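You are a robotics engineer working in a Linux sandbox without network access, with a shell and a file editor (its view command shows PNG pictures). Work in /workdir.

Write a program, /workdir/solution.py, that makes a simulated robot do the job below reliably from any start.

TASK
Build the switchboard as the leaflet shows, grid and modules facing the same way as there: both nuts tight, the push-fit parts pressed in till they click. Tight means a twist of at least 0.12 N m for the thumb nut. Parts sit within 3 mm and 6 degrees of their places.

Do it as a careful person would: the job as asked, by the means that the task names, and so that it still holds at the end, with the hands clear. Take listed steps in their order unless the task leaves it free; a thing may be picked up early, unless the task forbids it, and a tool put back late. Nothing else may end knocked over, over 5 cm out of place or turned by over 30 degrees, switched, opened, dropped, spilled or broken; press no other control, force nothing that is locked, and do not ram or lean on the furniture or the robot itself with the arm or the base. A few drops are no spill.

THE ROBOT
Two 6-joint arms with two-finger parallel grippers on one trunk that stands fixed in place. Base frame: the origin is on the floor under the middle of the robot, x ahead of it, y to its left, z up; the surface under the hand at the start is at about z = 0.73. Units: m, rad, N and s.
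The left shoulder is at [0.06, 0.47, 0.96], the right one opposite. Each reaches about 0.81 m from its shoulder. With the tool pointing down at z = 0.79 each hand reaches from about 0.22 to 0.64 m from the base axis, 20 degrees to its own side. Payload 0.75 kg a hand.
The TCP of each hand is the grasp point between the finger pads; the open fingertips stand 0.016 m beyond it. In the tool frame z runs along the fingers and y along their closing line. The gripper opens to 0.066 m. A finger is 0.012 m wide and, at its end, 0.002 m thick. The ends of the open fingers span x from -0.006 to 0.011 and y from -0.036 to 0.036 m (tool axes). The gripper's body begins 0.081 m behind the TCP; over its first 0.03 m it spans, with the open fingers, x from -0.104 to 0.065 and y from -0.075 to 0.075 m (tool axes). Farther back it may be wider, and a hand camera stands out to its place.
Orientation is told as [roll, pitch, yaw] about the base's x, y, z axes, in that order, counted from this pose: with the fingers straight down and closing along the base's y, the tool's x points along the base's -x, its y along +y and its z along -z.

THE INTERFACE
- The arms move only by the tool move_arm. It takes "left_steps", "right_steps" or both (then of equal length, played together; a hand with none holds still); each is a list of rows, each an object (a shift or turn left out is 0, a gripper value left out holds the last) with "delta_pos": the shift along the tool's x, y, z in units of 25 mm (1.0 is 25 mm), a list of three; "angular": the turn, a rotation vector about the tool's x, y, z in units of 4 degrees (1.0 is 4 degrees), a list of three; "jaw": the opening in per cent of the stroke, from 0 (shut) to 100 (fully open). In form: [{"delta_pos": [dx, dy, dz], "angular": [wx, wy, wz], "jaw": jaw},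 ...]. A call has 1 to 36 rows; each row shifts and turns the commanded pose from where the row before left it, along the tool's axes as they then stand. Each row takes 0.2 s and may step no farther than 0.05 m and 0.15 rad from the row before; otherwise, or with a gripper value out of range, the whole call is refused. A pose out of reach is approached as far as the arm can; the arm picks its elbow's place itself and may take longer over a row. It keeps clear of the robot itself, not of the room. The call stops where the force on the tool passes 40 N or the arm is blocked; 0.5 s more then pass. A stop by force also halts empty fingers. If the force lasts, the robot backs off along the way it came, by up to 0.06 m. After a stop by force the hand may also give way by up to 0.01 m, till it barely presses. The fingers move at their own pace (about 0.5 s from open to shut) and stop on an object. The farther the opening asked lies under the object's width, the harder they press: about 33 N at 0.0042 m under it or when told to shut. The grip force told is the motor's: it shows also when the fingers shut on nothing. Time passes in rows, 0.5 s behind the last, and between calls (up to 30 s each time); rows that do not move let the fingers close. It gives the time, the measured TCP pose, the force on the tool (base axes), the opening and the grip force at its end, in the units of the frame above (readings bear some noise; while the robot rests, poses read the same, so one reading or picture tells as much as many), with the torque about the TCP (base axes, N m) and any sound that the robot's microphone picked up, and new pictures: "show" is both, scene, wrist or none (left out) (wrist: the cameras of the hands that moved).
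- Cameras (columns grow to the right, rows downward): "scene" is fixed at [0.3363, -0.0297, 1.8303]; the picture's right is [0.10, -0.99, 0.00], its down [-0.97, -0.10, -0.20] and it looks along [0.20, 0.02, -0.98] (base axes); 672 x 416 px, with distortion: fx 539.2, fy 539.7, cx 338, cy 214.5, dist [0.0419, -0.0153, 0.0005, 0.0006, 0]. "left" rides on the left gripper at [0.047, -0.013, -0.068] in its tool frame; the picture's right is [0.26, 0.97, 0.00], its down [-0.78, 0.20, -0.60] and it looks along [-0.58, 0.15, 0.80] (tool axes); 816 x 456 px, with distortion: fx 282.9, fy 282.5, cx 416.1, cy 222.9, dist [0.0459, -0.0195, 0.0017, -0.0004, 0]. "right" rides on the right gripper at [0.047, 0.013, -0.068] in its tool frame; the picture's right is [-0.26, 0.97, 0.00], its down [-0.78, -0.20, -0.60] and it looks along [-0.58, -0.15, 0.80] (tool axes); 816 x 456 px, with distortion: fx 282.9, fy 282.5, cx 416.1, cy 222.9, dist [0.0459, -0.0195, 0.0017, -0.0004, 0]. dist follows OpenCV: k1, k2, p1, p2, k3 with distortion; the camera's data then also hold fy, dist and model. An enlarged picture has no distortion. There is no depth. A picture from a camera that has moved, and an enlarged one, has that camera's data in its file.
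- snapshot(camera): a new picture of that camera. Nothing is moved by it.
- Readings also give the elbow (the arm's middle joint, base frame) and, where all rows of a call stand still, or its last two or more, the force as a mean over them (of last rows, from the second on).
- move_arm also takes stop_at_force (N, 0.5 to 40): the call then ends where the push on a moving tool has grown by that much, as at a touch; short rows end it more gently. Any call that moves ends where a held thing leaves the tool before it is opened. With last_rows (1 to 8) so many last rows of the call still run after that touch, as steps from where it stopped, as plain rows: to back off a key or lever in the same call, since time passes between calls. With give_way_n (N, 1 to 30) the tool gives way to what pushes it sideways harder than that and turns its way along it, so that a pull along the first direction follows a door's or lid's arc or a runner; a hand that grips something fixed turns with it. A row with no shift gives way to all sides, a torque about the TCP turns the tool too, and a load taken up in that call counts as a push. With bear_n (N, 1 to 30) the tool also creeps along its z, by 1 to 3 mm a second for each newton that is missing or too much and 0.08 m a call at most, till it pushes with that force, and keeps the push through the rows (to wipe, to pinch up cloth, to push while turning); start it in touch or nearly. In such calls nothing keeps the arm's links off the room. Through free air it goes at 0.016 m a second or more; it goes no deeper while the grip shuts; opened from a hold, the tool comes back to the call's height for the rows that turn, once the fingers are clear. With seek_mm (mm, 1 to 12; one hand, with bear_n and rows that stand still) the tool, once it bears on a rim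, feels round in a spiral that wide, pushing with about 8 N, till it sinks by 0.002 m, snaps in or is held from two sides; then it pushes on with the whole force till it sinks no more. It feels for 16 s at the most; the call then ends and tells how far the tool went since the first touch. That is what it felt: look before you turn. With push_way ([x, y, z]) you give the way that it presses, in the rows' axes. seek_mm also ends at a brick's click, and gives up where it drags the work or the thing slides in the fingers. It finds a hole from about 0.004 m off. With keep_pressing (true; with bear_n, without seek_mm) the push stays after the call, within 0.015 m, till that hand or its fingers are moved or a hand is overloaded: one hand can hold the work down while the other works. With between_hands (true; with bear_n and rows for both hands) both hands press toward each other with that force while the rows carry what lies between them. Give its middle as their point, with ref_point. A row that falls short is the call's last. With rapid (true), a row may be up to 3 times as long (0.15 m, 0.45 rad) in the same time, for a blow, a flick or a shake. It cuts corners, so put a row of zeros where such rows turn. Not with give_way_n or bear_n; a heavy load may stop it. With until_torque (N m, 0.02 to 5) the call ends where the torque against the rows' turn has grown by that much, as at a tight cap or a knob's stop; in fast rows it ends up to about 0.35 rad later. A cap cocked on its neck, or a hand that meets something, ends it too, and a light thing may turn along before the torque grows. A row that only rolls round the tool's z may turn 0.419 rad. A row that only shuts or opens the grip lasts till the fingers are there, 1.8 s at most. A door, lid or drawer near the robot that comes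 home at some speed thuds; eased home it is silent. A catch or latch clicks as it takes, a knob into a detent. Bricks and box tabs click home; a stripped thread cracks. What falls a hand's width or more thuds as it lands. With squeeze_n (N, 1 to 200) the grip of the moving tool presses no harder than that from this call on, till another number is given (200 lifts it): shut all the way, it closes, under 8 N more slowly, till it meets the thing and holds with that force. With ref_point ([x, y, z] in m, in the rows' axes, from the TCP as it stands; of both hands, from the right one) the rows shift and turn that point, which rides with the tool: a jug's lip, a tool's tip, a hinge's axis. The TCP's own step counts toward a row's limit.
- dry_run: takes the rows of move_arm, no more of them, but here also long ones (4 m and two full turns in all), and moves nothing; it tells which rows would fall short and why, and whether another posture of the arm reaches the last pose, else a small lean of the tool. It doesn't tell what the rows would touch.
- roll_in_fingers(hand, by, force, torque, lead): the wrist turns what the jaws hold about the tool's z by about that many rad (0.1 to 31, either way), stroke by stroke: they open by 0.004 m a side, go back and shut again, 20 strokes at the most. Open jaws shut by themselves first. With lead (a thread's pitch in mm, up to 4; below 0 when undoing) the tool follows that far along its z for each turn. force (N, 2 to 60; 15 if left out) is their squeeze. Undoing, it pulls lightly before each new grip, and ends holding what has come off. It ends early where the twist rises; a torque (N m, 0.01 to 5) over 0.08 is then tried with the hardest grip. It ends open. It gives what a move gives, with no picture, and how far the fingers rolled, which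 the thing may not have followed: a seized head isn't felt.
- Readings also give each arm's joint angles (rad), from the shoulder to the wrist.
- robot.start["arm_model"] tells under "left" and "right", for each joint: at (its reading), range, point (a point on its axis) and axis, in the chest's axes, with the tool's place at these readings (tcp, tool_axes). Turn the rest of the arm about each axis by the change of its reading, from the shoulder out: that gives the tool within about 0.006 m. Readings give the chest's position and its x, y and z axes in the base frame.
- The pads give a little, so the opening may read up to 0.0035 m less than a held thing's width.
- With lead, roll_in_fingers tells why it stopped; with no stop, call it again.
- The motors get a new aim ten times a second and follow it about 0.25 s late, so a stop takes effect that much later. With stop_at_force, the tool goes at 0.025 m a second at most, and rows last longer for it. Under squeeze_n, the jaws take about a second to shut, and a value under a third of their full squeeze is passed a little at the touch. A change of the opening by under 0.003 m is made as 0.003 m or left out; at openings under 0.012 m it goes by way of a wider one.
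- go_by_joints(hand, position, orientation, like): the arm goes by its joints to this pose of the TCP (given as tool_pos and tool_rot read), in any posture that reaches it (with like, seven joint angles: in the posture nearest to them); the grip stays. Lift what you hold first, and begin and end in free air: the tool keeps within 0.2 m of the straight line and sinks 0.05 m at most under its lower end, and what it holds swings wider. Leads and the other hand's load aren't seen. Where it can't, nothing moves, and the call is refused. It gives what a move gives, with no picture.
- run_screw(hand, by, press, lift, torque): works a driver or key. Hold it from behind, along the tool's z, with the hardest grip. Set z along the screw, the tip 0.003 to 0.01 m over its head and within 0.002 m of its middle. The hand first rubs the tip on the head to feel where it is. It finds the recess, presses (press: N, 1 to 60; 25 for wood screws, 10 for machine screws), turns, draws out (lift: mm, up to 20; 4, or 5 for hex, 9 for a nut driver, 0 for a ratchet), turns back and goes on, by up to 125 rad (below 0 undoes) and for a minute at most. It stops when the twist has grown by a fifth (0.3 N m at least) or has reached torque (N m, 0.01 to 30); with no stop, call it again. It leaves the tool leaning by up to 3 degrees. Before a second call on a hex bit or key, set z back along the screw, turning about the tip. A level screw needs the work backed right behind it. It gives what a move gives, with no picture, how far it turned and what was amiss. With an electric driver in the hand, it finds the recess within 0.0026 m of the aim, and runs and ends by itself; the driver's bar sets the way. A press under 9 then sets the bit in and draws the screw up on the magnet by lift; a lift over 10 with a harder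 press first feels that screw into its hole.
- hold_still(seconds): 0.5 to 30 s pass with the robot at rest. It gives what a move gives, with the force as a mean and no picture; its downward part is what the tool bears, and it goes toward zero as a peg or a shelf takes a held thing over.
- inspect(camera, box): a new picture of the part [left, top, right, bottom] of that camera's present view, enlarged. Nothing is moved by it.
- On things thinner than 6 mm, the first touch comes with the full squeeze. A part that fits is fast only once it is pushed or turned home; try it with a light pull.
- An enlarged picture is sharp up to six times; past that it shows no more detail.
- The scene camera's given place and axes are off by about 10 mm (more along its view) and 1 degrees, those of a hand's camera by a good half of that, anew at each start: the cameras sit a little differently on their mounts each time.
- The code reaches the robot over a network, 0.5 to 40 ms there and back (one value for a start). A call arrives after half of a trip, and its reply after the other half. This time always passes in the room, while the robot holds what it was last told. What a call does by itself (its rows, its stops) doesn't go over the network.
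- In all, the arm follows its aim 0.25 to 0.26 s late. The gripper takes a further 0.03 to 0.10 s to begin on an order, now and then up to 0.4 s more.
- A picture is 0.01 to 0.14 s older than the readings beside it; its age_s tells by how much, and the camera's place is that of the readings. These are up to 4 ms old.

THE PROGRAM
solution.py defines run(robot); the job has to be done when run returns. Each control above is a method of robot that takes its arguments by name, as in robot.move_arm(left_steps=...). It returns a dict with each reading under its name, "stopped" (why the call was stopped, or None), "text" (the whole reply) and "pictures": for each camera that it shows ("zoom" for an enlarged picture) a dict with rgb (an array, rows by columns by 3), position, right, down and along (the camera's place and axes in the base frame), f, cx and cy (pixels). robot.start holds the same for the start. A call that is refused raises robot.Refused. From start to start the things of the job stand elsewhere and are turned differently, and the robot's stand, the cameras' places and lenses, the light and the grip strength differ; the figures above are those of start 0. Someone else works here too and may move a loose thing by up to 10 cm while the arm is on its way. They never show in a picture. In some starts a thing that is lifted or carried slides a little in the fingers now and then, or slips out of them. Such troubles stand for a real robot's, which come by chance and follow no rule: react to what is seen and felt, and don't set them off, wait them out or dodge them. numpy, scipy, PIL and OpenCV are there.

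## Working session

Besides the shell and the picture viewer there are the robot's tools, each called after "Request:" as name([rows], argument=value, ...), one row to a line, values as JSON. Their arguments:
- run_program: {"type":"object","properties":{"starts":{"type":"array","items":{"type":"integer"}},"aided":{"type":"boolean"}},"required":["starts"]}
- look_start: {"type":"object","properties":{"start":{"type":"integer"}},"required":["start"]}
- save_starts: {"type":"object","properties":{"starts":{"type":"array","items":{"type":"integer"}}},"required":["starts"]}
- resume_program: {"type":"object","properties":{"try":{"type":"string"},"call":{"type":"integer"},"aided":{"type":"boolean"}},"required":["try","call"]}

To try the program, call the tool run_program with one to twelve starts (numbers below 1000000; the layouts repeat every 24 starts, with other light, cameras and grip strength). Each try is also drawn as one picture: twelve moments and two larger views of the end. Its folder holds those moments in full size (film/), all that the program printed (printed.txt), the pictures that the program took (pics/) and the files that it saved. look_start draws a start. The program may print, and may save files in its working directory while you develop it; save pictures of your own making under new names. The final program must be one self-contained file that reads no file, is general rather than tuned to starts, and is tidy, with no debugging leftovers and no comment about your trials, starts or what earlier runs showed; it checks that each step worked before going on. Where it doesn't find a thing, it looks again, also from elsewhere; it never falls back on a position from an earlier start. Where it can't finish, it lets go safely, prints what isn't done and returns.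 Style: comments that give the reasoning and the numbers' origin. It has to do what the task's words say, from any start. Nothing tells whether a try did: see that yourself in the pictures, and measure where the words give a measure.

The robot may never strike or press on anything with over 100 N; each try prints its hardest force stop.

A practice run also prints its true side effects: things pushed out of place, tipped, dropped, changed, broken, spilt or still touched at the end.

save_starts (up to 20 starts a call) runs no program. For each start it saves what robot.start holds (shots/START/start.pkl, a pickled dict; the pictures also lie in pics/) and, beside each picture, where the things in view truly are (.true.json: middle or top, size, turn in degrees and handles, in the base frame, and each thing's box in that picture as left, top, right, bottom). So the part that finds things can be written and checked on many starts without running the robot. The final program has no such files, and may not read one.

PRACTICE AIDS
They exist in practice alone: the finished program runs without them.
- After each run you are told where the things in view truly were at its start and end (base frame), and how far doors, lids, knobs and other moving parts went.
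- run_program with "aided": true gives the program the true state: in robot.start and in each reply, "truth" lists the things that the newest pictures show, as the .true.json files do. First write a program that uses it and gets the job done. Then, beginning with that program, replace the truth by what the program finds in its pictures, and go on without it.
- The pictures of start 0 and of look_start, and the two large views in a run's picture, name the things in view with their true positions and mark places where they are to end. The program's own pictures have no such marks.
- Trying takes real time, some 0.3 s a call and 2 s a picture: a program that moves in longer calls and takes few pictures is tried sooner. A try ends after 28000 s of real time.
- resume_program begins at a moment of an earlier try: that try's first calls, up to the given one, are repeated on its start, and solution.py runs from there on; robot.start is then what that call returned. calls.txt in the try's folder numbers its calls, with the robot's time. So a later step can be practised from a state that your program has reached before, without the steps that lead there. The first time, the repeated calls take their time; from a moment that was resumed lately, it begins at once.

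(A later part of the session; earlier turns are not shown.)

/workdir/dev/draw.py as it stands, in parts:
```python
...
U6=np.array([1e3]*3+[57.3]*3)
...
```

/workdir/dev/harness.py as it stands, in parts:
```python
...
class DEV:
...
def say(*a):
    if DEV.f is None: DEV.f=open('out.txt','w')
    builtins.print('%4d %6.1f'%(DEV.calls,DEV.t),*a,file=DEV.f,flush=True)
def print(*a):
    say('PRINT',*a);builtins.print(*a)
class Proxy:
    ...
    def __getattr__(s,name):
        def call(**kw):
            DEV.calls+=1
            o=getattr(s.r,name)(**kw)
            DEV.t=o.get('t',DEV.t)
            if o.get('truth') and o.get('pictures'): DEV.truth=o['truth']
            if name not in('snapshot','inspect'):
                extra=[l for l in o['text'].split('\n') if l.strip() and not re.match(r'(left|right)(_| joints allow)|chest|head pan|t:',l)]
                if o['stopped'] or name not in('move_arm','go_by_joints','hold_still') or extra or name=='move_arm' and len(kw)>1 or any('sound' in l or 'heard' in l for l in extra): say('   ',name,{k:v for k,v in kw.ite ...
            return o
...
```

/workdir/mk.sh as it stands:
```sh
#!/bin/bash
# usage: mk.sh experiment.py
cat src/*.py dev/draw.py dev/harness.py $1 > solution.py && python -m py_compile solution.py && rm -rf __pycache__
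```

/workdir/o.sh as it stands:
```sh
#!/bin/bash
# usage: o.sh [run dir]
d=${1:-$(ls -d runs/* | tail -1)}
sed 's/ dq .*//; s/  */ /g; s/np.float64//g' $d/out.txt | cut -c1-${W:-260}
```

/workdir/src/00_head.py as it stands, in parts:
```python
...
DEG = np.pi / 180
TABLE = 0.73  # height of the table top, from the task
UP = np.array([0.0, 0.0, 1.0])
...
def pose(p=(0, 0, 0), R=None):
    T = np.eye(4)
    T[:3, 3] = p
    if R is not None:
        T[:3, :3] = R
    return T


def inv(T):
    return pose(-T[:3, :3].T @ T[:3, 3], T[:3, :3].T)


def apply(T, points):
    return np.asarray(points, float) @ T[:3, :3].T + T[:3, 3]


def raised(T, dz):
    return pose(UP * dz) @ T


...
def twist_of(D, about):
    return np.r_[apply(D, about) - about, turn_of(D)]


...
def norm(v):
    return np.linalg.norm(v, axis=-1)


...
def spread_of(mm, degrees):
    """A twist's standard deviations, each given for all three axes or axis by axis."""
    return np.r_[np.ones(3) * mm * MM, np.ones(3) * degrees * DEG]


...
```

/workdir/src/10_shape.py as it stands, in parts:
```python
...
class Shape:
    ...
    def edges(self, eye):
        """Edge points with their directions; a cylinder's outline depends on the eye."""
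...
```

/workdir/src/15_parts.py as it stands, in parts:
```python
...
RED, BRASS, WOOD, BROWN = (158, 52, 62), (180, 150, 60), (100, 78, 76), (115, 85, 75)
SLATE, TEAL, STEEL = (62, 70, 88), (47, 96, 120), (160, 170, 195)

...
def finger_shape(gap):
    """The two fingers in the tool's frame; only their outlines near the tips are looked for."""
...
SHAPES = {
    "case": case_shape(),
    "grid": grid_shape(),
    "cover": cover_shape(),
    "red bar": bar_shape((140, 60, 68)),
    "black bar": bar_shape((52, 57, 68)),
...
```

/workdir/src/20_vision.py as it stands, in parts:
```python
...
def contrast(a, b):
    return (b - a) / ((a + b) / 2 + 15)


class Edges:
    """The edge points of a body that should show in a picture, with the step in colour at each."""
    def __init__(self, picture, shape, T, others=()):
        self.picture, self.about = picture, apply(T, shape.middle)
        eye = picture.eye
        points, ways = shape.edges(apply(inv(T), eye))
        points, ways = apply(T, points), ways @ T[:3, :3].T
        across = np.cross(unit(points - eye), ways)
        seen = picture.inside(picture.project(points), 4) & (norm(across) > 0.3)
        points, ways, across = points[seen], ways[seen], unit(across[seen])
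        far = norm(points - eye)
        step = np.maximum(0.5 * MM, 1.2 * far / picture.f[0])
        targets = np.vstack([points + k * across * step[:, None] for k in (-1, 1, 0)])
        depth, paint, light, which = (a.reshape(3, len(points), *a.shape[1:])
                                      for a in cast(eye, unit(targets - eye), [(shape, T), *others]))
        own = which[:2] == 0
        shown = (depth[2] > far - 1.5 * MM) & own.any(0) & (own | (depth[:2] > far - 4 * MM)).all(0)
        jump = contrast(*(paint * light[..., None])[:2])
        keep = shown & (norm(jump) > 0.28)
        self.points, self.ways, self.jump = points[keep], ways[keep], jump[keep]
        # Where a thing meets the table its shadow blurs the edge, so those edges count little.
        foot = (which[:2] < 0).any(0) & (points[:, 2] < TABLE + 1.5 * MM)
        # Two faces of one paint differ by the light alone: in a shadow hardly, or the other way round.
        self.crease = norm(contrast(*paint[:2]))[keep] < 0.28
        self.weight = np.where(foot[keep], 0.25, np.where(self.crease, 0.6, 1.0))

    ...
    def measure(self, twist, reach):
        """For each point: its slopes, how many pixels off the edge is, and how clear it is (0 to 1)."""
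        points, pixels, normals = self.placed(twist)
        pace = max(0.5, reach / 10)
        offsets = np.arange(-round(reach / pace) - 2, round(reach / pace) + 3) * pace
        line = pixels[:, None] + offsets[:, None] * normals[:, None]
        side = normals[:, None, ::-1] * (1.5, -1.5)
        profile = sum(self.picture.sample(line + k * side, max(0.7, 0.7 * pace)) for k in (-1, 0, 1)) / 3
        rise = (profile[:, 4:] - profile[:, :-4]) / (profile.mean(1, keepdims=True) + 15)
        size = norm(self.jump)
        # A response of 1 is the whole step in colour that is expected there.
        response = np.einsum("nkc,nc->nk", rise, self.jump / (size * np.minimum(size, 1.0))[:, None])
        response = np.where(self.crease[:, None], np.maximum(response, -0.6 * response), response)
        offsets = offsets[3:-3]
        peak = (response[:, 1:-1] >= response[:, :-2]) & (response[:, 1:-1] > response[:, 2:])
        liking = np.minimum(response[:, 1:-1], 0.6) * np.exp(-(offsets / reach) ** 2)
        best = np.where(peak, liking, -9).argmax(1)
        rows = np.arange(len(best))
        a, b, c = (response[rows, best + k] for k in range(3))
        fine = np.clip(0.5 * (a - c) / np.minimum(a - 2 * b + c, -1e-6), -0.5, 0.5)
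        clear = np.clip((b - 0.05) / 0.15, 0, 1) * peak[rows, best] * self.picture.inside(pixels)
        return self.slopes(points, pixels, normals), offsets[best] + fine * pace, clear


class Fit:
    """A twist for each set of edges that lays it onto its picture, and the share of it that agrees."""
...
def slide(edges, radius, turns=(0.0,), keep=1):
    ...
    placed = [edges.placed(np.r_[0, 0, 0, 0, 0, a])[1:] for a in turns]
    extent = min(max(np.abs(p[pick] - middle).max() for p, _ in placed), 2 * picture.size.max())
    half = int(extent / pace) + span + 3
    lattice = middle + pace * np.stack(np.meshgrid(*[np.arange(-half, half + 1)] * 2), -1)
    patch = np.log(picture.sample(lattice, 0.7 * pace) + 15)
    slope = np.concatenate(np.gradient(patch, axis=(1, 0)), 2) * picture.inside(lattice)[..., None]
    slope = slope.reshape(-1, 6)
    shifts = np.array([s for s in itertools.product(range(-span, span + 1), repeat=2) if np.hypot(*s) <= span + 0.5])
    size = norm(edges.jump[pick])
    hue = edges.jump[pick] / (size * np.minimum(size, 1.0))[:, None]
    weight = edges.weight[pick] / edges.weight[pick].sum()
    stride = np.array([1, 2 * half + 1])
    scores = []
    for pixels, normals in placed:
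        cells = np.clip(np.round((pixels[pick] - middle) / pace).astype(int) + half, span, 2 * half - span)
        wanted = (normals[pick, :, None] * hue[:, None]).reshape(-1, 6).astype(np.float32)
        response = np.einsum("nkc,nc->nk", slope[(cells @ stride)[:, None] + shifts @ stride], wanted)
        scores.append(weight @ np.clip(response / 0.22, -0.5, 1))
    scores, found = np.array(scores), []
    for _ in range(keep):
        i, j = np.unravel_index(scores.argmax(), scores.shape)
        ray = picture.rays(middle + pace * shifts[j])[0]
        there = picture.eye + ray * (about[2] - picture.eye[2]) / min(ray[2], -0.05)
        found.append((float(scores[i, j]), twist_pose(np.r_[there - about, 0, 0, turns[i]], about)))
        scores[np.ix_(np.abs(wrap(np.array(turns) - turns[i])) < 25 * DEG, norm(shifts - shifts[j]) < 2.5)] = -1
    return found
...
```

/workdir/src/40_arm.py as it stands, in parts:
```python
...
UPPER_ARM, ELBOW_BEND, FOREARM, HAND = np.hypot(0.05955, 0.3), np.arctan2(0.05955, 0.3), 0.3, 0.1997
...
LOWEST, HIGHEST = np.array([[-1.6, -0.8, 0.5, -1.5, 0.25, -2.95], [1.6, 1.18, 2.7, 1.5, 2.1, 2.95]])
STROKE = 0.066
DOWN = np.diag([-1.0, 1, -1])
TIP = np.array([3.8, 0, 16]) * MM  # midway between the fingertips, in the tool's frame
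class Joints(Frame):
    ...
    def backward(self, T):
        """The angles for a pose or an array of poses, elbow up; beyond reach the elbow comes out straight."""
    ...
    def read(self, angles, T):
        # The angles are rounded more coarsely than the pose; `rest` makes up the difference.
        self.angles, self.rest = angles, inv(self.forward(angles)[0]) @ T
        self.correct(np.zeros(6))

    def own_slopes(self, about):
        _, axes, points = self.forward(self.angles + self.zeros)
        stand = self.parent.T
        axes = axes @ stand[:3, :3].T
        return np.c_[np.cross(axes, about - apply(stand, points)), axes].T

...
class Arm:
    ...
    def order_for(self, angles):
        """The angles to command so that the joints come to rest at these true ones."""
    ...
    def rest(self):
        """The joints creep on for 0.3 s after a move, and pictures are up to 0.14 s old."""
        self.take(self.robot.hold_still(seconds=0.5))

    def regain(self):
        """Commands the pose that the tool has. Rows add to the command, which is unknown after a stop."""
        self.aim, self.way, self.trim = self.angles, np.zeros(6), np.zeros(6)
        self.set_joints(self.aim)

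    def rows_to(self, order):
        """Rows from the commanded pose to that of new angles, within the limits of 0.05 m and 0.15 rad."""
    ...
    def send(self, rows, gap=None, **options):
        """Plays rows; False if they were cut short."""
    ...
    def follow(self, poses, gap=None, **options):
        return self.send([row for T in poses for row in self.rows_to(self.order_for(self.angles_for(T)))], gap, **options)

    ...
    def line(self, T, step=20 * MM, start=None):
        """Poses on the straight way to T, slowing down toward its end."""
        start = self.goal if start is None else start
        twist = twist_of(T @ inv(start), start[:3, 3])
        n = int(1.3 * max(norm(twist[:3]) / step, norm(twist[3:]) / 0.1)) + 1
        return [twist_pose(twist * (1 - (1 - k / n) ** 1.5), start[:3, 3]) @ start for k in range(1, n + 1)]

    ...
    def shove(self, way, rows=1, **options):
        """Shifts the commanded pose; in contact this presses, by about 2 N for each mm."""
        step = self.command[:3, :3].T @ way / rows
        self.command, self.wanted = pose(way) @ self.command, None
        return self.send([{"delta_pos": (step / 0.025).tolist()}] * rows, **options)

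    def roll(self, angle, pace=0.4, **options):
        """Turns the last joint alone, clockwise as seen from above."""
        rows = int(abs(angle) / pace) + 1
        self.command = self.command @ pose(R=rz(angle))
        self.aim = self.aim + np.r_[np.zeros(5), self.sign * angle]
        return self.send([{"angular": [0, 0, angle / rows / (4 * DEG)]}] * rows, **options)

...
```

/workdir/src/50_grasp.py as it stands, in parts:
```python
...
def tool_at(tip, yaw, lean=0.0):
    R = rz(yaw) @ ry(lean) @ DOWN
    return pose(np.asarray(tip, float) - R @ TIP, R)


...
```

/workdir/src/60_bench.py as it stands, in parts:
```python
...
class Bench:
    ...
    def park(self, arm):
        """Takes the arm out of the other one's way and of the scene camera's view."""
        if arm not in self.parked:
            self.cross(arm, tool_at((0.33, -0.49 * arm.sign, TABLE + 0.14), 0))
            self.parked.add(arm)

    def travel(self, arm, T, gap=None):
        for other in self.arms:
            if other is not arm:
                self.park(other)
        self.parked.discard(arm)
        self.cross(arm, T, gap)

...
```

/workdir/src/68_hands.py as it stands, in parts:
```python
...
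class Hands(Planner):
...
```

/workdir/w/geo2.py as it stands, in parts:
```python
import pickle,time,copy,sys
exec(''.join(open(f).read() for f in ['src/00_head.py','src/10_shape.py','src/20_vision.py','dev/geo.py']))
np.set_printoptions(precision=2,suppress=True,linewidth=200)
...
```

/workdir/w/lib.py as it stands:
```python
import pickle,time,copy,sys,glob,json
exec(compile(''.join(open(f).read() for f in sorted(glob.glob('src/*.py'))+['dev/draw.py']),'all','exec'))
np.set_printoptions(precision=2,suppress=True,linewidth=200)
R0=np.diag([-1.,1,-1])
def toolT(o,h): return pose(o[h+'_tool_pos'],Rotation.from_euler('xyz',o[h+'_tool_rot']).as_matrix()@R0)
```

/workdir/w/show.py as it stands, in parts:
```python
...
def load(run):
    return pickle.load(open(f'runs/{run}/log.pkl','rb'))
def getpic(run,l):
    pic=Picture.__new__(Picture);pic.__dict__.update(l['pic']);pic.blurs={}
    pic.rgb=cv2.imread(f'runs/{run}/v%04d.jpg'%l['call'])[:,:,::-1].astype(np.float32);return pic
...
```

View /workdir/w/a.png

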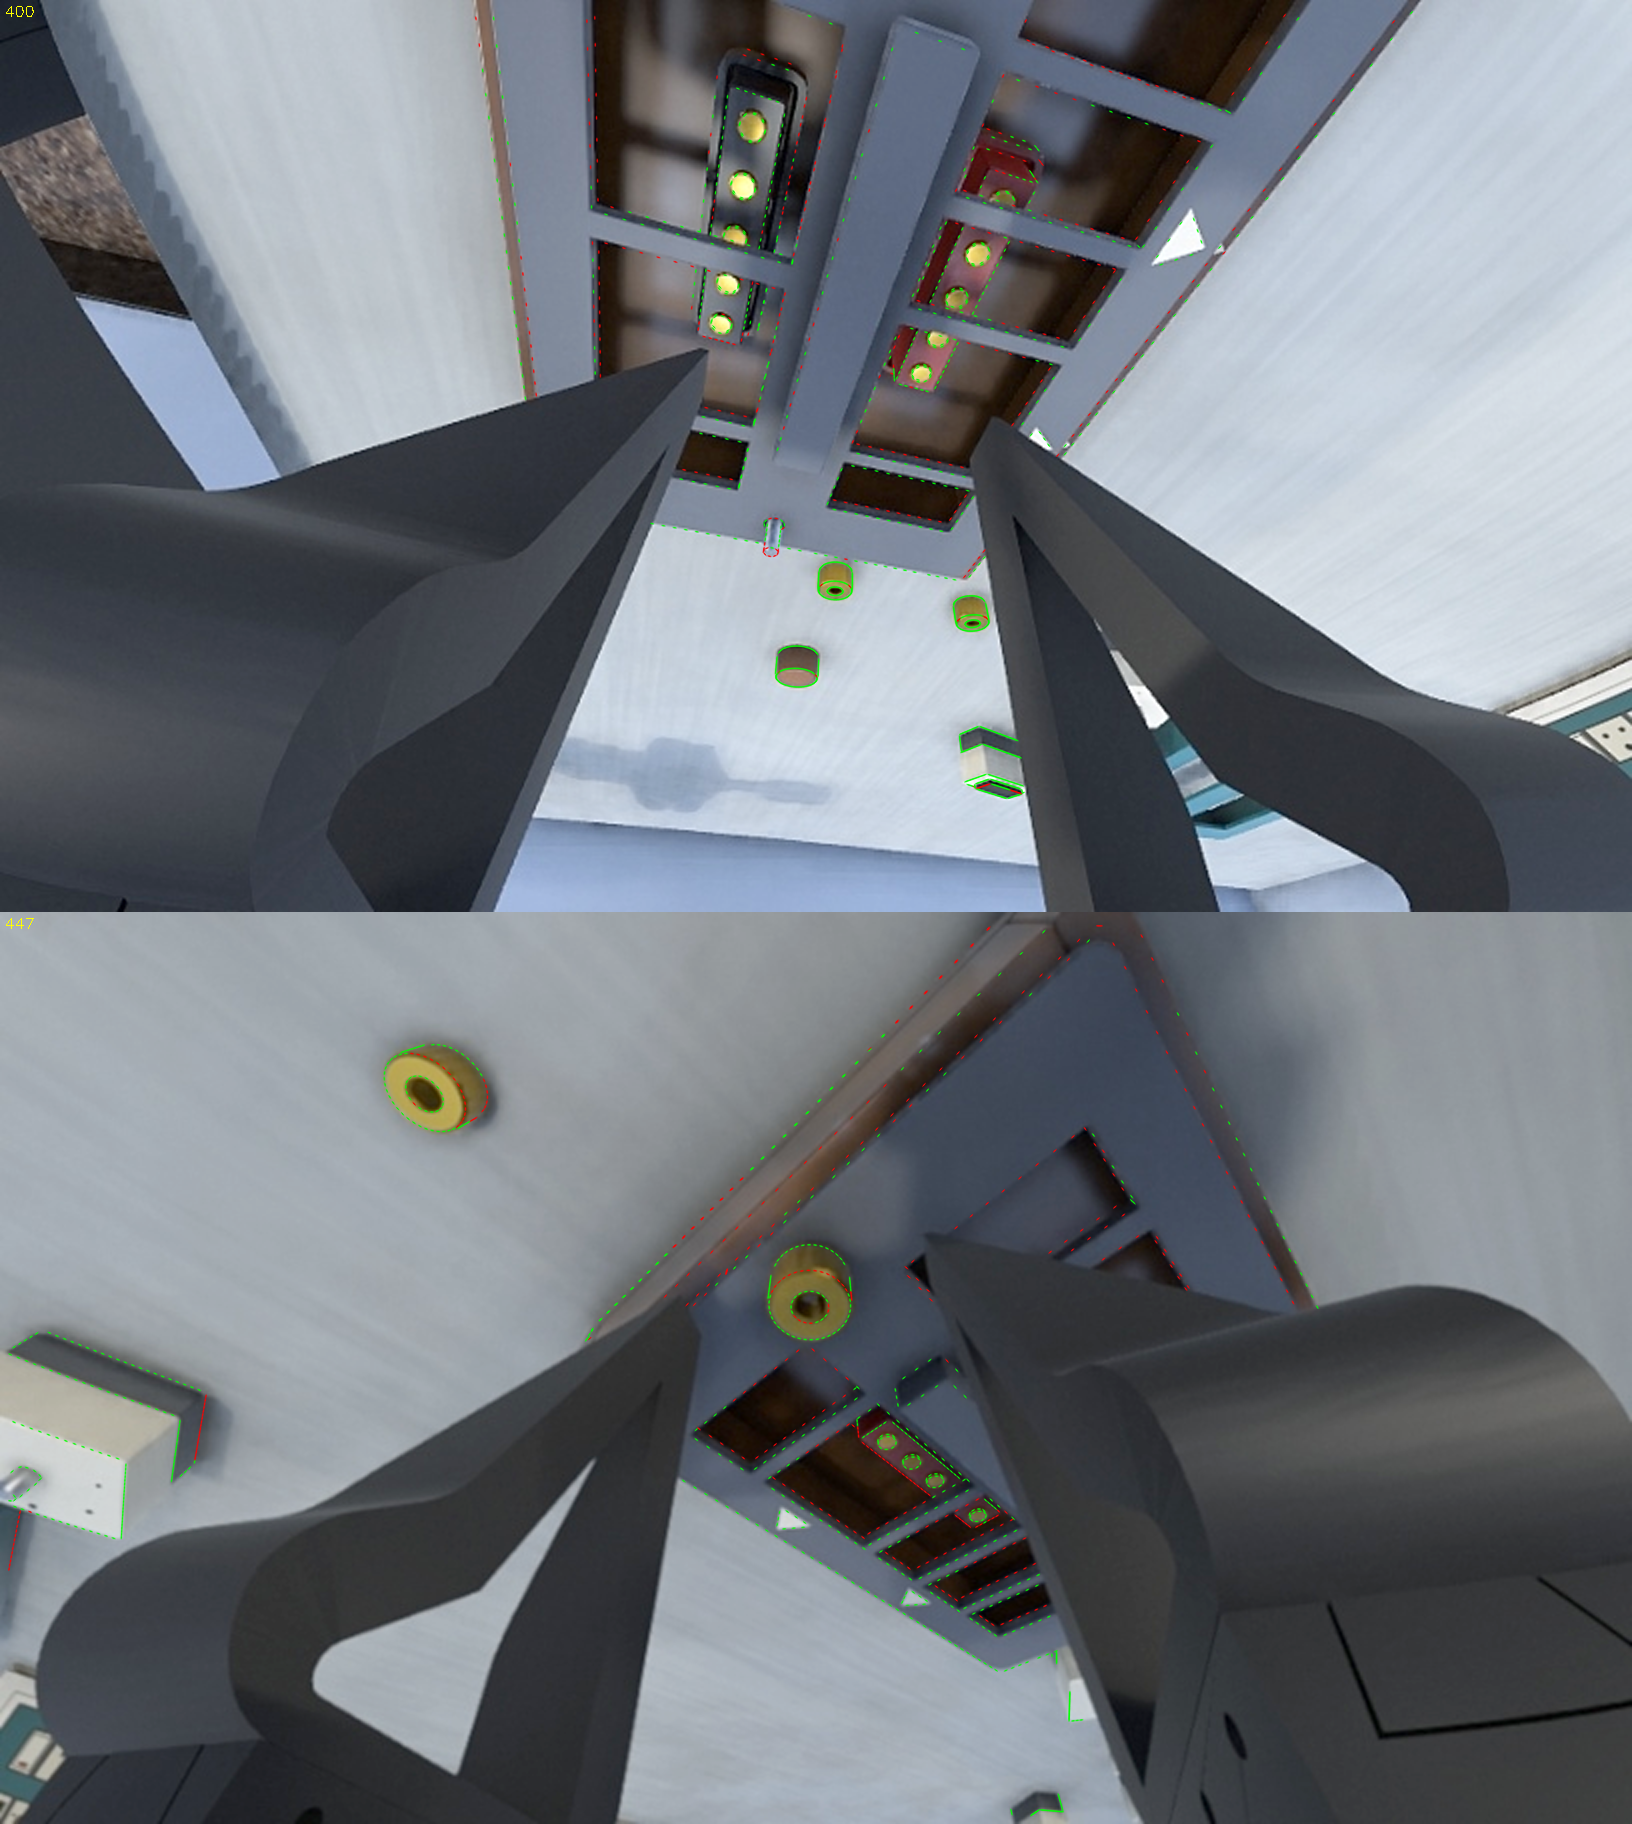

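```bash
cd /workdir && cat dev/draw.py && cat > w/sc.py <<'EOF'
# rescoring of logged looks: sc.py run first last [step]
exec(open('w/show.py').read().split("if __name__")[0])
run=sys.argv[1];a,b=int(sys.argv[2]),int(sys.argv[3])
L=[l for l in load(run) if 'pic' in l and a<=l['call']<=b][::int(sys.argv[4]) if len(sys.argv)>4 else 1]
for l in L:
    pic=getpic(run,l)
    B=[(SHAPES[n],T) for n,T,s in l['parts'] if n];N=[(n,s) for n,T,s in l['parts'] if n];F=[(finger_shape(l['gap']),l['tool'])] if l['gap'] is not None else []
    out=[]
    for i,b in enumerate(B):
        if N[i][0] in('case','grid') and N[i][1] is not None:
            r=[]
            for d in (0,.004):
                T=pose((d,d,0))@b[1]
                e=Edges(pic,b[0],T,B[:i]+B[i+1:]+F)
                if len(e)<8: continue
                f=Fit([e],np.diag(spread_of(.6,.15)**2));r.append('%d'%(f.scores[0]*100))
                if not d: r.append(str(np.round(twist_of(f.motions[0],e.about)[:3]*1e3,1)))
            out.append('%s %d -> %s'%(N[i][0],N[i][1]*100,' '.join(r)))
    print(l['call'],'hand' if F else 'scene',' | '.join(out))
EOF
python - <<'EOF'
s=open('src/20_vision.py').read()
s=s.replace('''        jump = contrast(*(paint * light[..., None])[:2])
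        keep = shown & (norm(jump) > 0.28)
        self.points, self.ways, self.jump = points[keep], ways[keep], jump[keep]
''','''        # The case's varnished wood is far darker where it mirrors no light, so each edge may look two ways.
        dull = np.where((paint == WOOD).all(-1, keepdims=True), DULL_WOOD, paint)
        jumps = np.array([contrast(*(look * light[..., None])[:2]) for look in (paint, dull)])
        keep = shown & (norm(jumps[0]) > 0.28)
        self.points, self.ways, size = points[keep], ways[keep], np.maximum(norm(jumps[:, keep]), 0.28)
        # Times the whole step in colour that is expected, these give 1.
        self.hues = jumps[:, keep] / (size * np.minimum(size, 1.0))[..., None]
''')
s=s.replace('''        size = norm(self.jump)
        # A response of 1 is the whole step in colour that is expected there.
        response = np.einsum("nkc,nc->nk", rise, self.jump / (size * np.minimum(size, 1.0))[:, None])
''','''        response = np.einsum("nkc,hnc->hnk", rise, self.hues).max(0)
''')
s=s.replace('''    size = norm(edges.jump[pick])
    hue = edges.jump[pick] / (size * np.minimum(size, 1.0))[:, None]
''','''    hues = np.unique(edges.hues[:, pick], axis=0)
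''')
s=s.replace('''        wanted = (normals[pick, :, None] * hue[:, None]).reshape(-1, 6).astype(np.float32)
        response = np.einsum("nkc,nc->nk", slope[(cells @ stride)[:, None] + shifts @ stride], wanted)
''','''        wanted = (normals[pick, :, None] * hues[:, :, None]).reshape(len(hues), -1, 6).astype(np.float32)
        response = np.einsum("nkc,hnc->hnk", slope[(cells @ stride)[:, None] + shifts @ stride], wanted).max(0)
''')
open('src/20_vision.py','w').write(s)
s=open('src/15_parts.py').read()
s=s.replace("SLATE, TEAL, STEEL = (62, 70, 88), (47, 96, 120), (160, 170, 195)","SLATE, TEAL, STEEL, DULL_WOOD = (62, 70, 88), (47, 96, 120), (160, 170, 195), (48, 32, 20)")
open('src/15_parts.py','w').write(s)
EOF
grep -n "jump" src/*.py dev/*.py | grep -v jumps; export OMP_NUM_THREADS=1; timeout 200 python w/sc.py 021_start28 400 450 2;timeout 200 python w/sc.py 022_start28 400 490 3; timeout 200 python w/sc.py 019_start37 200 227 2
```

```text
def overlay(pic,edges,D=np.zeros(6),agree=None,k=1,im=None):
    if im is None: im=cv2.resize(pic.rgb.astype(np.uint8)[:,:,::-1],None,fx=k,fy=k,interpolation=cv2.INTER_CUBIC)
    if not len(edges): return im
    _,px,nr=edges.placed(D)
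    if agree is None:
        _,off,clear=edges.measure(D,3);agree=clear*(abs(off)<1.2)
    for i,(p,n) in enumerate(zip(px,nr)):
        p=(p+.5)*k-.5;t=np.array([n[1],-n[0]])*1.5
        c=(0,255,0) if agree[i]>.5 else (0,0,255)
        if np.abs(p).max()<5000: cv2.line(im,tuple(np.round((p-t)*16).astype(int)),tuple(np.round((p+t)*16).astype(int)),c,1,cv2.LINE_AA,4)
    return im
def tile(ims,n,size=None):
    if size: ims=[cv2.resize(i,size,interpolation=cv2.INTER_AREA) for i in ims]
    ims=list(ims)
    while len(ims)%n: ims.append(ims[0]*0)
    return np.vstack([np.hstack(ims[i:i+n]) for i in range(0,len(ims),n)])
U6=np.array([1e3]*3+[57.3]*3)
def short(n):
    for k in ('case','grid','cover','knob','nut','outlet','regulator','switch m','pilot','fuse'):
        if k in n: return k.split()[0]
    return n.split()[0]+' bar'
def truth_bodies(tr):
    return [(short(t['name']),pose([*t['centre'][:2],t.get('foot_top_z',[TABLE])[0]],rz(t.get('yaw',0)*DEG))) for t in tr if short(t['name']) in SHAPES]
400 hand case 69 -> 80 [ 0.1  0.1 -0.1] 23 | grid 49 -> 84 [-0.2  0.1  0.2] 20
405 hand case 87 -> 90 [-0. -0. -0.] 21 | grid 49 -> 86 [-0.2  0.3  0.3] 76
417 hand case 66 -> 77 [ 0.  -0.4 -0.2] 56 | grid 41 -> 77 [-0.2  0.6  0. ] 30
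427 hand case 66 -> 74 [-0.2 -0.1 -0.3] 14 | grid 37 -> 77 [-0.1  0.4  0.7] 27
441 hand case 70 -> 74 [-0.2 -0.1 -0.5] 11 | grid 34 -> 79 [-0.1  0.6  0.4] 27
445 hand case 72 -> 76 [-0.1 -0.1 -0.4] 13 | grid 36 -> 79 [-0.1  0.6  0.4] 30
449 hand case 64 -> 76 [0.  0.1 0. ] 33 | grid 35 -> 77 [-0.2  1.  -0.2] 19
447 hand case 71 -> 74 [-0.2  0.  -0.5] 8 | grid 33 -> 79 [-0.1  0.7  0.1] 28
459 hand case 76 -> 86 [0.1 0.1 0.1] 1 | grid 44 -> 81 [0.5 0.4 0.1] 20
474 hand case 83 -> 89 [ 0.  -0.  -0.1] 0 | grid 45 -> 83 [0.3 0.4 0.1] 20
203 hand case 70 -> 78 [-0.  -0.   0.2] 24 | grid 31 -> 30 [ 0.  -0.2 -0.1] 13
207 scene grid 88 -> 89 [-0.1 -0.   0.1] 16
209 scene case 96 -> 96 [-0. -0.  0.] 0
214 hand 
224 hand case 68 -> 77 [-0. -0. -0.] 30 | grid 85 -> 86 [0.1 0.  0.1] 79
```

```bash
cd /workdir && cat > w/e.py <<'EOF'
def main(robot):
    J=DEV.job=Hands(robot);DEV.loud=False;data=[]
    for a in J.arms: J.park(a)
    for a in J.arms:
      for yaw,lean in ((0,-25),(90*a.sign,-25)):
        T=tool_at((.36,-a.sign*.2 if yaw==0 else -a.sign*.42,TABLE+.03),yaw*DEG,lean*DEG)
        J.travel(a,T,0)
        def rec():
            a.rest()
            q=a.joints.backward(inv(a.shoulder)@a.reading);qc=a.joints.backward(inv(a.shoulder)@a.command)
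            tau=a.joints.own_slopes(a.tool.p).T@np.r_[a.force,a.torque]
            data.append((q,qc,tau,a.force));say(a.side,np.round((qc-q)*1e3),tau,a.force)
        for i in range(16):
            a.shove(-UP*.005,2);rec()
            if a.force[2]>24: break
        a.regain();a.follow(a.line(raised(T,.03)))
    pickle.dump(data,open('k.pkl','wb'))
EOF
./mk.sh w/e.py
```

```text
(no output)
```

Request:
run_program(starts=[0,1])

```text
start 0: the program ran to its end; ended at 102 s after 76 calls; force stops 1, the hardest at 45 N; side effects: none; picture: runs/024_start0/film.png
truly, at the start (base frame, m): switchboard case middle [0.618, -0.027, 0.755], turned -86.0 degrees; module grid middle [0.72, 0.209, 0.737], turned -91.0 degrees; red terminal bar middle [0.621, 0.185, 0.738], turned -91.0 degrees; black terminal bar middle [0.507, -0.08, 0.738], turned -78.0 degrees; thumb nut middle [0.452, -0.103, 0.735], turned -54.0 degrees; thumb nut middle [0.414, -0.075, 0.735], turned -117.0 degrees; pilot module middle [0.586, -0.262, 0.746], turned -91.0 degrees; switch module middle [0.495, 0.268, 0.747], turned -85.0 degrees; switch module middle [0.601, 0.3, 0.747], turned -117.0 degrees; fan regulator middle [0.57, -0.196, 0.749], turned -95.0 degrees; fuse module middle [0.575, -0.311, 0.746], turned -105.0 degrees; switch module middle [0.575, 0.25, 0.747], turned -89.0 degrees; outlet module middle [0.412, 0.257, 0.745], turned -94.0 degrees; outlet module middle [0.497, 0.189, 0.745], turned -114.0 degrees; switch module middle [0.496, 0.121, 0.747], turned -99.0 degrees; regulator knob middle [0.357, -0.144, 0.737], turned -107.0 degrees
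truly, at the end (base frame, m): switchboard case middle [0.618, -0.027, 0.755], turned -86.0 degrees; module grid middle [0.72, 0.209, 0.737], turned -91.0 degrees; red terminal bar middle [0.621, 0.185, 0.738], turned -91.0 degrees; black terminal bar middle [0.507, -0.08, 0.738], turned -78.0 degrees; thumb nut middle [0.452, -0.103, 0.735], turned -54.0 degrees; thumb nut middle [0.414, -0.075, 0.735], turned -117.0 degrees; pilot module middle [0.586, -0.262, 0.746], turned -91.0 degrees; switch module middle [0.495, 0.268, 0.747], turned -85.0 degrees; switch module middle [0.601, 0.3, 0.747], turned -117.0 degrees; fan regulator middle [0.57, -0.196, 0.749], turned -95.0 degrees; fuse module middle [0.575, -0.311, 0.746], turned -105.0 degrees; switch module middle [0.575, 0.25, 0.747], turned -89.0 degrees; outlet module middle [0.412, 0.257, 0.745], turned -94.0 degrees; outlet module middle [0.497, 0.189, 0.745], turned -114.0 degrees; switch module middle [0.496, 0.121, 0.747], turned -99.0 degrees; regulator knob middle [0.357, -0.144, 0.737], turned -107.0 degrees

start 1: the program ran to its end; ended at 102 s after 76 calls; force stops 1, the hardest at 41 N; side effects: none; picture: runs/024_start1/film.png
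truly, at the start (base frame, m): switchboard case middle [0.62, -0.018, 0.755], turned -80.0 degrees; module grid middle [0.709, 0.222, 0.737], turned -87.0 degrees; red terminal bar middle [0.455, 0.025, 0.738], turned -93.0 degrees; black terminal bar middle [0.48, -0.054, 0.738], turned -89.0 degrees; thumb nut middle [0.402, -0.033, 0.735], turned -102.0 degrees; thumb nut middle [0.571, -0.285, 0.735], turned -65.0 degrees; pilot module middle [0.442, -0.166, 0.746], turned -102.0 degrees; switch module middle [0.473, 0.18, 0.747], turned -92.0 degrees; switch module middle [0.522, 0.299, 0.747], turned -61.0 degrees; fan regulator middle [0.553, -0.189, 0.749], turned -92.0 degrees; fuse module middle [0.507, -0.307, 0.746], turned -97.0 degrees; switch module middle [0.576, 0.216, 0.747], turned -112.0 degrees; outlet module middle [0.399, 0.182, 0.745], turned -125.0 degrees; outlet module middle [0.444, 0.106, 0.745], turned -83.0 degrees; switch module middle [0.557, 0.13, 0.747], turned -93.0 degrees; regulator knob middle [0.481, -0.254, 0.737], turned -81.0 degrees
truly, at the end (base frame, m): switchboard case middle [0.62, -0.018, 0.755], turned -80.0 degrees; module grid middle [0.709, 0.222, 0.737], turned -87.0 degrees; red terminal bar middle [0.455, 0.025, 0.738], turned -93.0 degrees; black terminal bar middle [0.48, -0.054, 0.738], turned -89.0 degrees; thumb nut middle [0.402, -0.033, 0.735], turned -102.0 degrees; thumb nut middle [0.571, -0.285, 0.735], turned -65.0 degrees; pilot module middle [0.442, -0.166, 0.746], turned -102.0 degrees; switch module middle [0.473, 0.18, 0.747], turned -92.0 degrees; switch module middle [0.522, 0.299, 0.747], turned -61.0 degrees; fan regulator middle [0.553, -0.189, 0.749], turned -92.0 degrees; fuse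 module middle [0.507, -0.307, 0.746], turned -97.0 degrees; switch module middle [0.576, 0.216, 0.747], turned -112.0 degrees; outlet module middle [0.399, 0.182, 0.745], turned -125.0 degrees; outlet module middle [0.444, 0.106, 0.745], turned -83.0 degrees; switch module middle [0.557, 0.13, 0.747], turned -93.0 degrees; regulator knob middle [0.481, -0.254, 0.737], turned -81.0 degrees
```

```bash
cd /workdir && W=300 ./o.sh | head -30; cat > w/k.py <<'EOF'
exec(open('w/lib.py').read())
for f in sorted(glob.glob('runs/024*/k.pkl')):
    q,qc,tau,F=map(np.array,zip(*pickle.load(open(f,'rb'))))
    up,fo=np.sin(q[:,1]+ELBOW_BEND),np.sin(q[:,1]+q[:,2])
    for j in range(6):
        A=np.c_[-tau[:,j],np.ones(len(q)),up,fo][:,:4 if j in(1,2) else 2];b=(qc-q)[:,j]
        x=np.linalg.lstsq(A,b,rcond=None)[0];print(j,'K %.0f'%(1/x[0]),x[1:]*1e3,'res %.1f'%(np.std(b-A@x)*1e3),'range %.0f'%(np.ptp(b)*1e3))
EOF
python w/k.py
```

```text
 7 14.5 left [ 1. 2. -2. -3. -5. 6.] [-0.08 -0.5 -0.61 -0.05 -0.05 0.05] [ 0.8 -0.7 0.8]
 9 16.4 left [ 1. -1. -1. -0. -3. 2.] [ 0.35 -0.71 -0.72 -0.05 -0.15 0.02] [ 0. -1.4 1.4]
 11 18.4 left [ 1. -0. -2. 1. -3. 1.] [-0.15 -0.22 -0.1 0.01 0.13 0.03] [0.2 0.1 0.7]
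 13 20.3 left [-0. -3. -4. 5. -4. -7.] [-0.1 -0.49 -0.02 -0.02 0.2 -0.01] [-0.3 0.5 1.7]
 15 22.2 left [ 0. -3. -6. 8. -3. -10.] [-0.34 -0.9 0.08 -0.05 0.43 -0.01] [-0.5 1.5 3.2]
 17 24.1 left [ -0. 12. -8. -10. -9. 8.] [-0.07 -4.1 3.42 0.45 1.99 -0.07] [-11.6 10.9 19.5]
 18 25.3 move_arm {} | stopped in row 2 (left hand): the force on the tool passed its limit at 41 N (the readings are from after the stop); the commanded pose is now the measured one | stops so far: 1, the hardest at 41 N / stopped in row 2 (left hand): the force on the tool passed its limit at 41 N
 19 26.0 go_by_joints {'hand': 'left'} | None | stops so far: 1, the hardest at 41 N
 20 27.0 hold_still {'seconds': 0.5} | None | stops so far: 1, the hardest at 41 N
 20 27.0 left [ 0. -19. -3. -7. -1. 7.] [ 0.18 0.07 -0. -0.01 -0.11 -0.03] [-0.2 -0.3 -0.2]
 21 27.9 move_arm {} | None | stops so far: 1, the hardest at 41 N
 22 28.9 hold_still {'seconds': 0.5} | None | stops so far: 1, the hardest at 41 N
 22 28.9 left [ 0. -6. -5. 0. -3. -1.] [-0.13 -0.56 0.09 0.01 0.28 0.01] [-0.6 0.8 2.1]
 23 29.9 move_arm {} | None | stops so far: 1, the hardest at 41 N
 24 30.9 hold_still {'seconds': 0.5} | None | stops so far: 1, the hardest at 41 N
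 24 30.9 left [ -2. 8. -7. -10. -10. 5.] [ 0.33 -3.51 2.65 0.45 1.39 -0.01] [-10.2 8.1 16.2]
 25 31.8 move_arm {} | None | stops so far: 1, the hardest at 41 N
 26 32.8 hold_still {'seconds': 0.5} | None | stops so far: 1, the hardest at 41 N
 26 32.8 left [ -2. 22. -11. -11. -12. 8.] [ 1.06 -5.79 3.63 0.66 1.86 -0.04] [-16.2 11. 25.6]
 27 33.5 go_by_joints {'hand': 'left'} | None | stops so far: 1, the hardest at 41 N
 28 34.9 move_arm {} | None | stops so far: 1, the hardest at 41 N
 29 42.6 move_arm {} | None | stops so far: 1, the hardest at 41 N
 30 43.5 move_arm {} | None | stops so far: 1, the hardest at 41 N
 31 44.5 hold_still {'seconds': 0.5} | None | stops so far: 1, the hardest at 41 N
 31 44.5 left [ 3. -5. 6. 4. -4. 1.] [ 0.04 -0.38 -0.37 0.09 0.07 -0.01] [ 0.7 -0.1 1.1]
 32 45.4 move_arm {} | None | stops so far: 1, the hardest at 41 N
 33 46.4 hold_still {'seconds': 0.5} | None | stops so far: 1, the hardest at 41 N
 33 46.4 left [ 3. -4. 4. 1. -2. 0.] [-0.19 -0.6 -0.51 0. -0.02 -0.05] [0.7 0.8 1.7]
 34 47.3 move_arm {} | None | stops so far: 1, the hardest at 41 N
 35 48.3 hold_still {'seconds': 0.5} | None | stops so far: 1, the hardest at 41 N
0 K 327 [1.81] res 1.6 range 10
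1 K 231 [ 17.33 -53.69  15.17] res 3.4 range 40
2 K 1035 [ 49.34 -84.     5.83] res 1.7 range 15
3 K 30 [-5.21] res 11.8 range 50
4 K 215 [-2.04] res 5.6 range 28
5 K 13 [6.68] res 10.2 range 41
0 K 372 [1.8] res 2.3 range 11
1 K 227 [  71.82 -103.62  -36.61] res 6.2 range 43
2 K 1072 [  4.84 -37.79  37.15] res 3.3 range 17
3 K 35 [-4.42] res 12.4 range 55
4 K 223 [0.31] res 4.8 range 28
5 K 10 [4.42] res 10.0 range 42
```

```bash
cd /workdir && sed -i "s/|chest|head pan|t:'/|chest|head pan|t:|stops so far'/" dev/harness.py && W=300 ./o.sh | grep -v '{' | tail -24; python - <<'EOF'
s=open('src/40_arm.py').read()
s=s.replace('''    def roll(self''','''    def push(self, force, point):
        """Commands the joints as far beyond their aim as makes them bear on a point with this force."""
        aim = self.aim
        torques = self.joints.own_slopes(point)[:3].T @ force
        rows = [row for share in (0.5, 1) for row in self.rows_to(self.order_for(aim + (self.strained + share * (torques - self.strained)) / STIFFNESS))]
        self.aim, self.strained = aim, torques
        return self.send(rows)

    def roll(self''')
s=s.replace('''STROKE = 0.066''','''STIFFNESS = np.array([350, 230, 700, 32, 200, 10])  # N m/rad, from readings while pressing on the table
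STROKE = 0.066''')
open('src/40_arm.py','w').write(s)
EOF
cat > w/e.py <<'EOF'
def main(robot):
    J=DEV.job=Hands(robot);DEV.loud=False;data=[]
    for a in J.arms: J.park(a)
    for a in J.arms:
      for x,y,yaw,lean in ((.33,.05,45,0),(.3,-.1,60,-25),(.33,.05,0,-20)):
        T=tool_at((x,-a.sign*y,TABLE+.03),a.sign*yaw*DEG,lean*DEG)
        J.travel(a,T,0)
        def rec(tag):
            a.rest()
            q=a.joints.backward(inv(a.shoulder)@a.reading);qc=a.joints.backward(inv(a.shoulder)@a.command)
            tau=a.joints.own_slopes(a.tool.p).T@np.r_[a.force,a.torque]
            data.append((q,qc,tau,a.force));say(tag,np.round((qc-q)*1e3),tau,a.force,np.round(twist_of(a.tool.T@inv(a.goal),apply(a.goal,TIP))*U6,1))
        for i in range(20):
            a.shove(-UP*.003,1)
            if a.force[2]>6: break
        a.regain();a.strained=np.zeros(6);rec('0')
        for F in 8,16,24:
            a.push(-UP*F,apply(a.tool.T,TIP));rec(F)
        a.regain();a.follow(a.line(raised(T,.03)))
    pickle.dump(data,open('k.pkl','wb'))
EOF
./mk.sh w/e.py
```

```text
 22 28.9 left [ 0. -6. -5. 0. -3. -1.] [-0.13 -0.56 0.09 0.01 0.28 0.01] [-0.6 0.8 2.1]
 24 30.9 left [ -2. 8. -7. -10. -10. 5.] [ 0.33 -3.51 2.65 0.45 1.39 -0.01] [-10.2 8.1 16.2]
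 26 32.8 left [ -2. 22. -11. -11. -12. 8.] [ 1.06 -5.79 3.63 0.66 1.86 -0.04] [-16.2 11. 25.6]
 31 44.5 left [ 3. -5. 6. 4. -4. 1.] [ 0.04 -0.38 -0.37 0.09 0.07 -0.01] [ 0.7 -0.1 1.1]
 33 46.4 left [ 3. -4. 4. 1. -2. 0.] [-0.19 -0.6 -0.51 0. -0.02 -0.05] [0.7 0.8 1.7]
 35 48.3 left [ 3. -1. 2. 2. -2. -1.] [-0.32 -0.25 -0.23 -0.07 -0.07 -0.02] [0.3 1.2 0.8]
 37 50.2 left [ 3. 1. -0. 1. -2. -1.] [-0.44 -0.62 -0.5 -0.01 -0.08 -0.01] [0.6 1.5 1.8]
 39 52.1 left [ 4. -0. -0. 5. -6. -3.] [-0.03 -0.61 -0.46 0.08 0.1 -0.03] [0.7 0.2 1.8]
 41 54.1 left [ 4. 7. -2. 10. -10. -6.] [-0.58 -2.28 1.04 -0.32 1.07 0.03] [-5.2 2.8 11.7]
 43 56.0 left [ 7. 23. -7. 13. -19. -8.] [-0.95 -6.07 3.36 -0.71 3.27 0.15] [-15.2 5.3 32.2]
 49 68.8 right [ 6. -16. 6. -36. 6. 27.] [-0.02 -0.64 -0.23 -0.04 0.09 0.01] [-0.2 -0.2 1.8]
 51 70.7 right [ 6. -18. 6. -31. 8. 25.] [-0.19 -0.72 -0.15 -0.05 0.24 0. ] [-0.1 -0.6 2.3]
 53 72.7 right [ 6. -18. 4. -29. 9. 23.] [ 0.05 -0.6 -0.04 -0. 0.13 0. ] [-0.7 -0.4 2. ]
 55 74.6 right [ 5. -20. 2. -25. 9. 18.] [-0.12 -0.87 0.99 0.15 0.6 0.03] [-2.9 -2.9 4.6]
 57 76.5 right [ 4. -6. 2. -37. 1. 28.] [ 0.46 -3.78 2.93 0.39 1.65 -0.09] [-11.1 -8.7 17.7]
 59 78.4 right [ 2. 7. -2. -32. -5. 23.] [ 0.96 -6.39 4.18 0.63 2.46 -0.1 ] [-17.6 -12.8 28.7]
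 64 90.1 right [-4. 2. -0. 1. 2. -3.] [ 0.03 -0.72 -0.33 0.07 0.21 -0.03] [ 0.1 -0.1 2.6]
 66 92.0 right [-0. 5. -3. 2. 2. 1.] [ 0.27 -0.24 -0.03 0.1 0.25 -0. ] [0. 0.8 1.1]
 68 94.0 right [ 1. 1. -3. 3. 2. 3.] [ 0.26 -0.38 -0.02 0.08 0.3 -0.01] [-0.2 0.7 1.7]
 70 95.9 right [ 1. -3. -4. 5. 0. -4.] [ 0.18 -0.1 0.89 -0.11 0.55 0.01] [-2.4 0.2 2.2]
 72 97.8 right [ 1. 3. -5. 9. -4. -5.] [-0.55 -1.79 1.41 -0.4 1.1 0.04] [-5.7 -2.8 10.5]
 74 99.7 right [ 4. 18. -7. 18. -15. -14.] [-0.7 -5.59 3.43 -0.65 3.28 0.17] [-15. -4.4 30.4]
 76 101.8 ===== end
 76 101.8 real 47 s, cpu 1 s
```

Request:
run_program(starts=[0], aided=true)

```text
start 0: the program ran to its end; ended at 136 s after 132 calls; force stops 0; side effects: none; picture: runs/025_start0/film.png
truly, at the start (base frame, m): switchboard case middle [0.618, -0.027, 0.755], turned -86.0 degrees; module grid middle [0.72, 0.209, 0.737], turned -91.0 degrees; red terminal bar middle [0.621, 0.185, 0.738], turned -91.0 degrees; black terminal bar middle [0.507, -0.08, 0.738], turned -78.0 degrees; thumb nut middle [0.452, -0.103, 0.735], turned -54.0 degrees; thumb nut middle [0.414, -0.075, 0.735], turned -117.0 degrees; pilot module middle [0.586, -0.262, 0.746], turned -91.0 degrees; switch module middle [0.495, 0.268, 0.747], turned -85.0 degrees; switch module middle [0.601, 0.3, 0.747], turned -117.0 degrees; fan regulator middle [0.57, -0.196, 0.749], turned -95.0 degrees; fuse module middle [0.575, -0.311, 0.746], turned -105.0 degrees; switch module middle [0.575, 0.25, 0.747], turned -89.0 degrees; outlet module middle [0.412, 0.257, 0.745], turned -94.0 degrees; outlet module middle [0.497, 0.189, 0.745], turned -114.0 degrees; switch module middle [0.496, 0.121, 0.747], turned -99.0 degrees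; regulator knob middle [0.357, -0.144, 0.737], turned -107.0 degrees
truly, at the end (base frame, m): switchboard case middle [0.618, -0.027, 0.755], turned -86.0 degrees; module grid middle [0.72, 0.209, 0.737], turned -91.0 degrees; red terminal bar middle [0.621, 0.185, 0.738], turned -91.0 degrees; black terminal bar middle [0.507, -0.08, 0.738], turned -78.0 degrees; thumb nut middle [0.452, -0.103, 0.735], turned -54.0 degrees; thumb nut middle [0.414, -0.075, 0.735], turned -117.0 degrees; pilot module middle [0.586, -0.262, 0.746], turned -91.0 degrees; switch module middle [0.495, 0.268, 0.747], turned -85.0 degrees; switch module middle [0.601, 0.3, 0.747], turned -117.0 degrees; fan regulator middle [0.57, -0.196, 0.749], turned -95.0 degrees; fuse module middle [0.575, -0.311, 0.746], turned -105.0 degrees; switch module middle [0.575, 0.25, 0.747], turned -89.0 degrees; outlet module middle [0.412, 0.257, 0.745], turned -94.0 degrees; outlet module middle [0.497, 0.189, 0.745], turned -114.0 degrees; switch module middle [0.496, 0.121, 0.747], turned -99.0 degrees; regulator knob middle [0.357, -0.144, 0.737], turned -107.0 degrees
```

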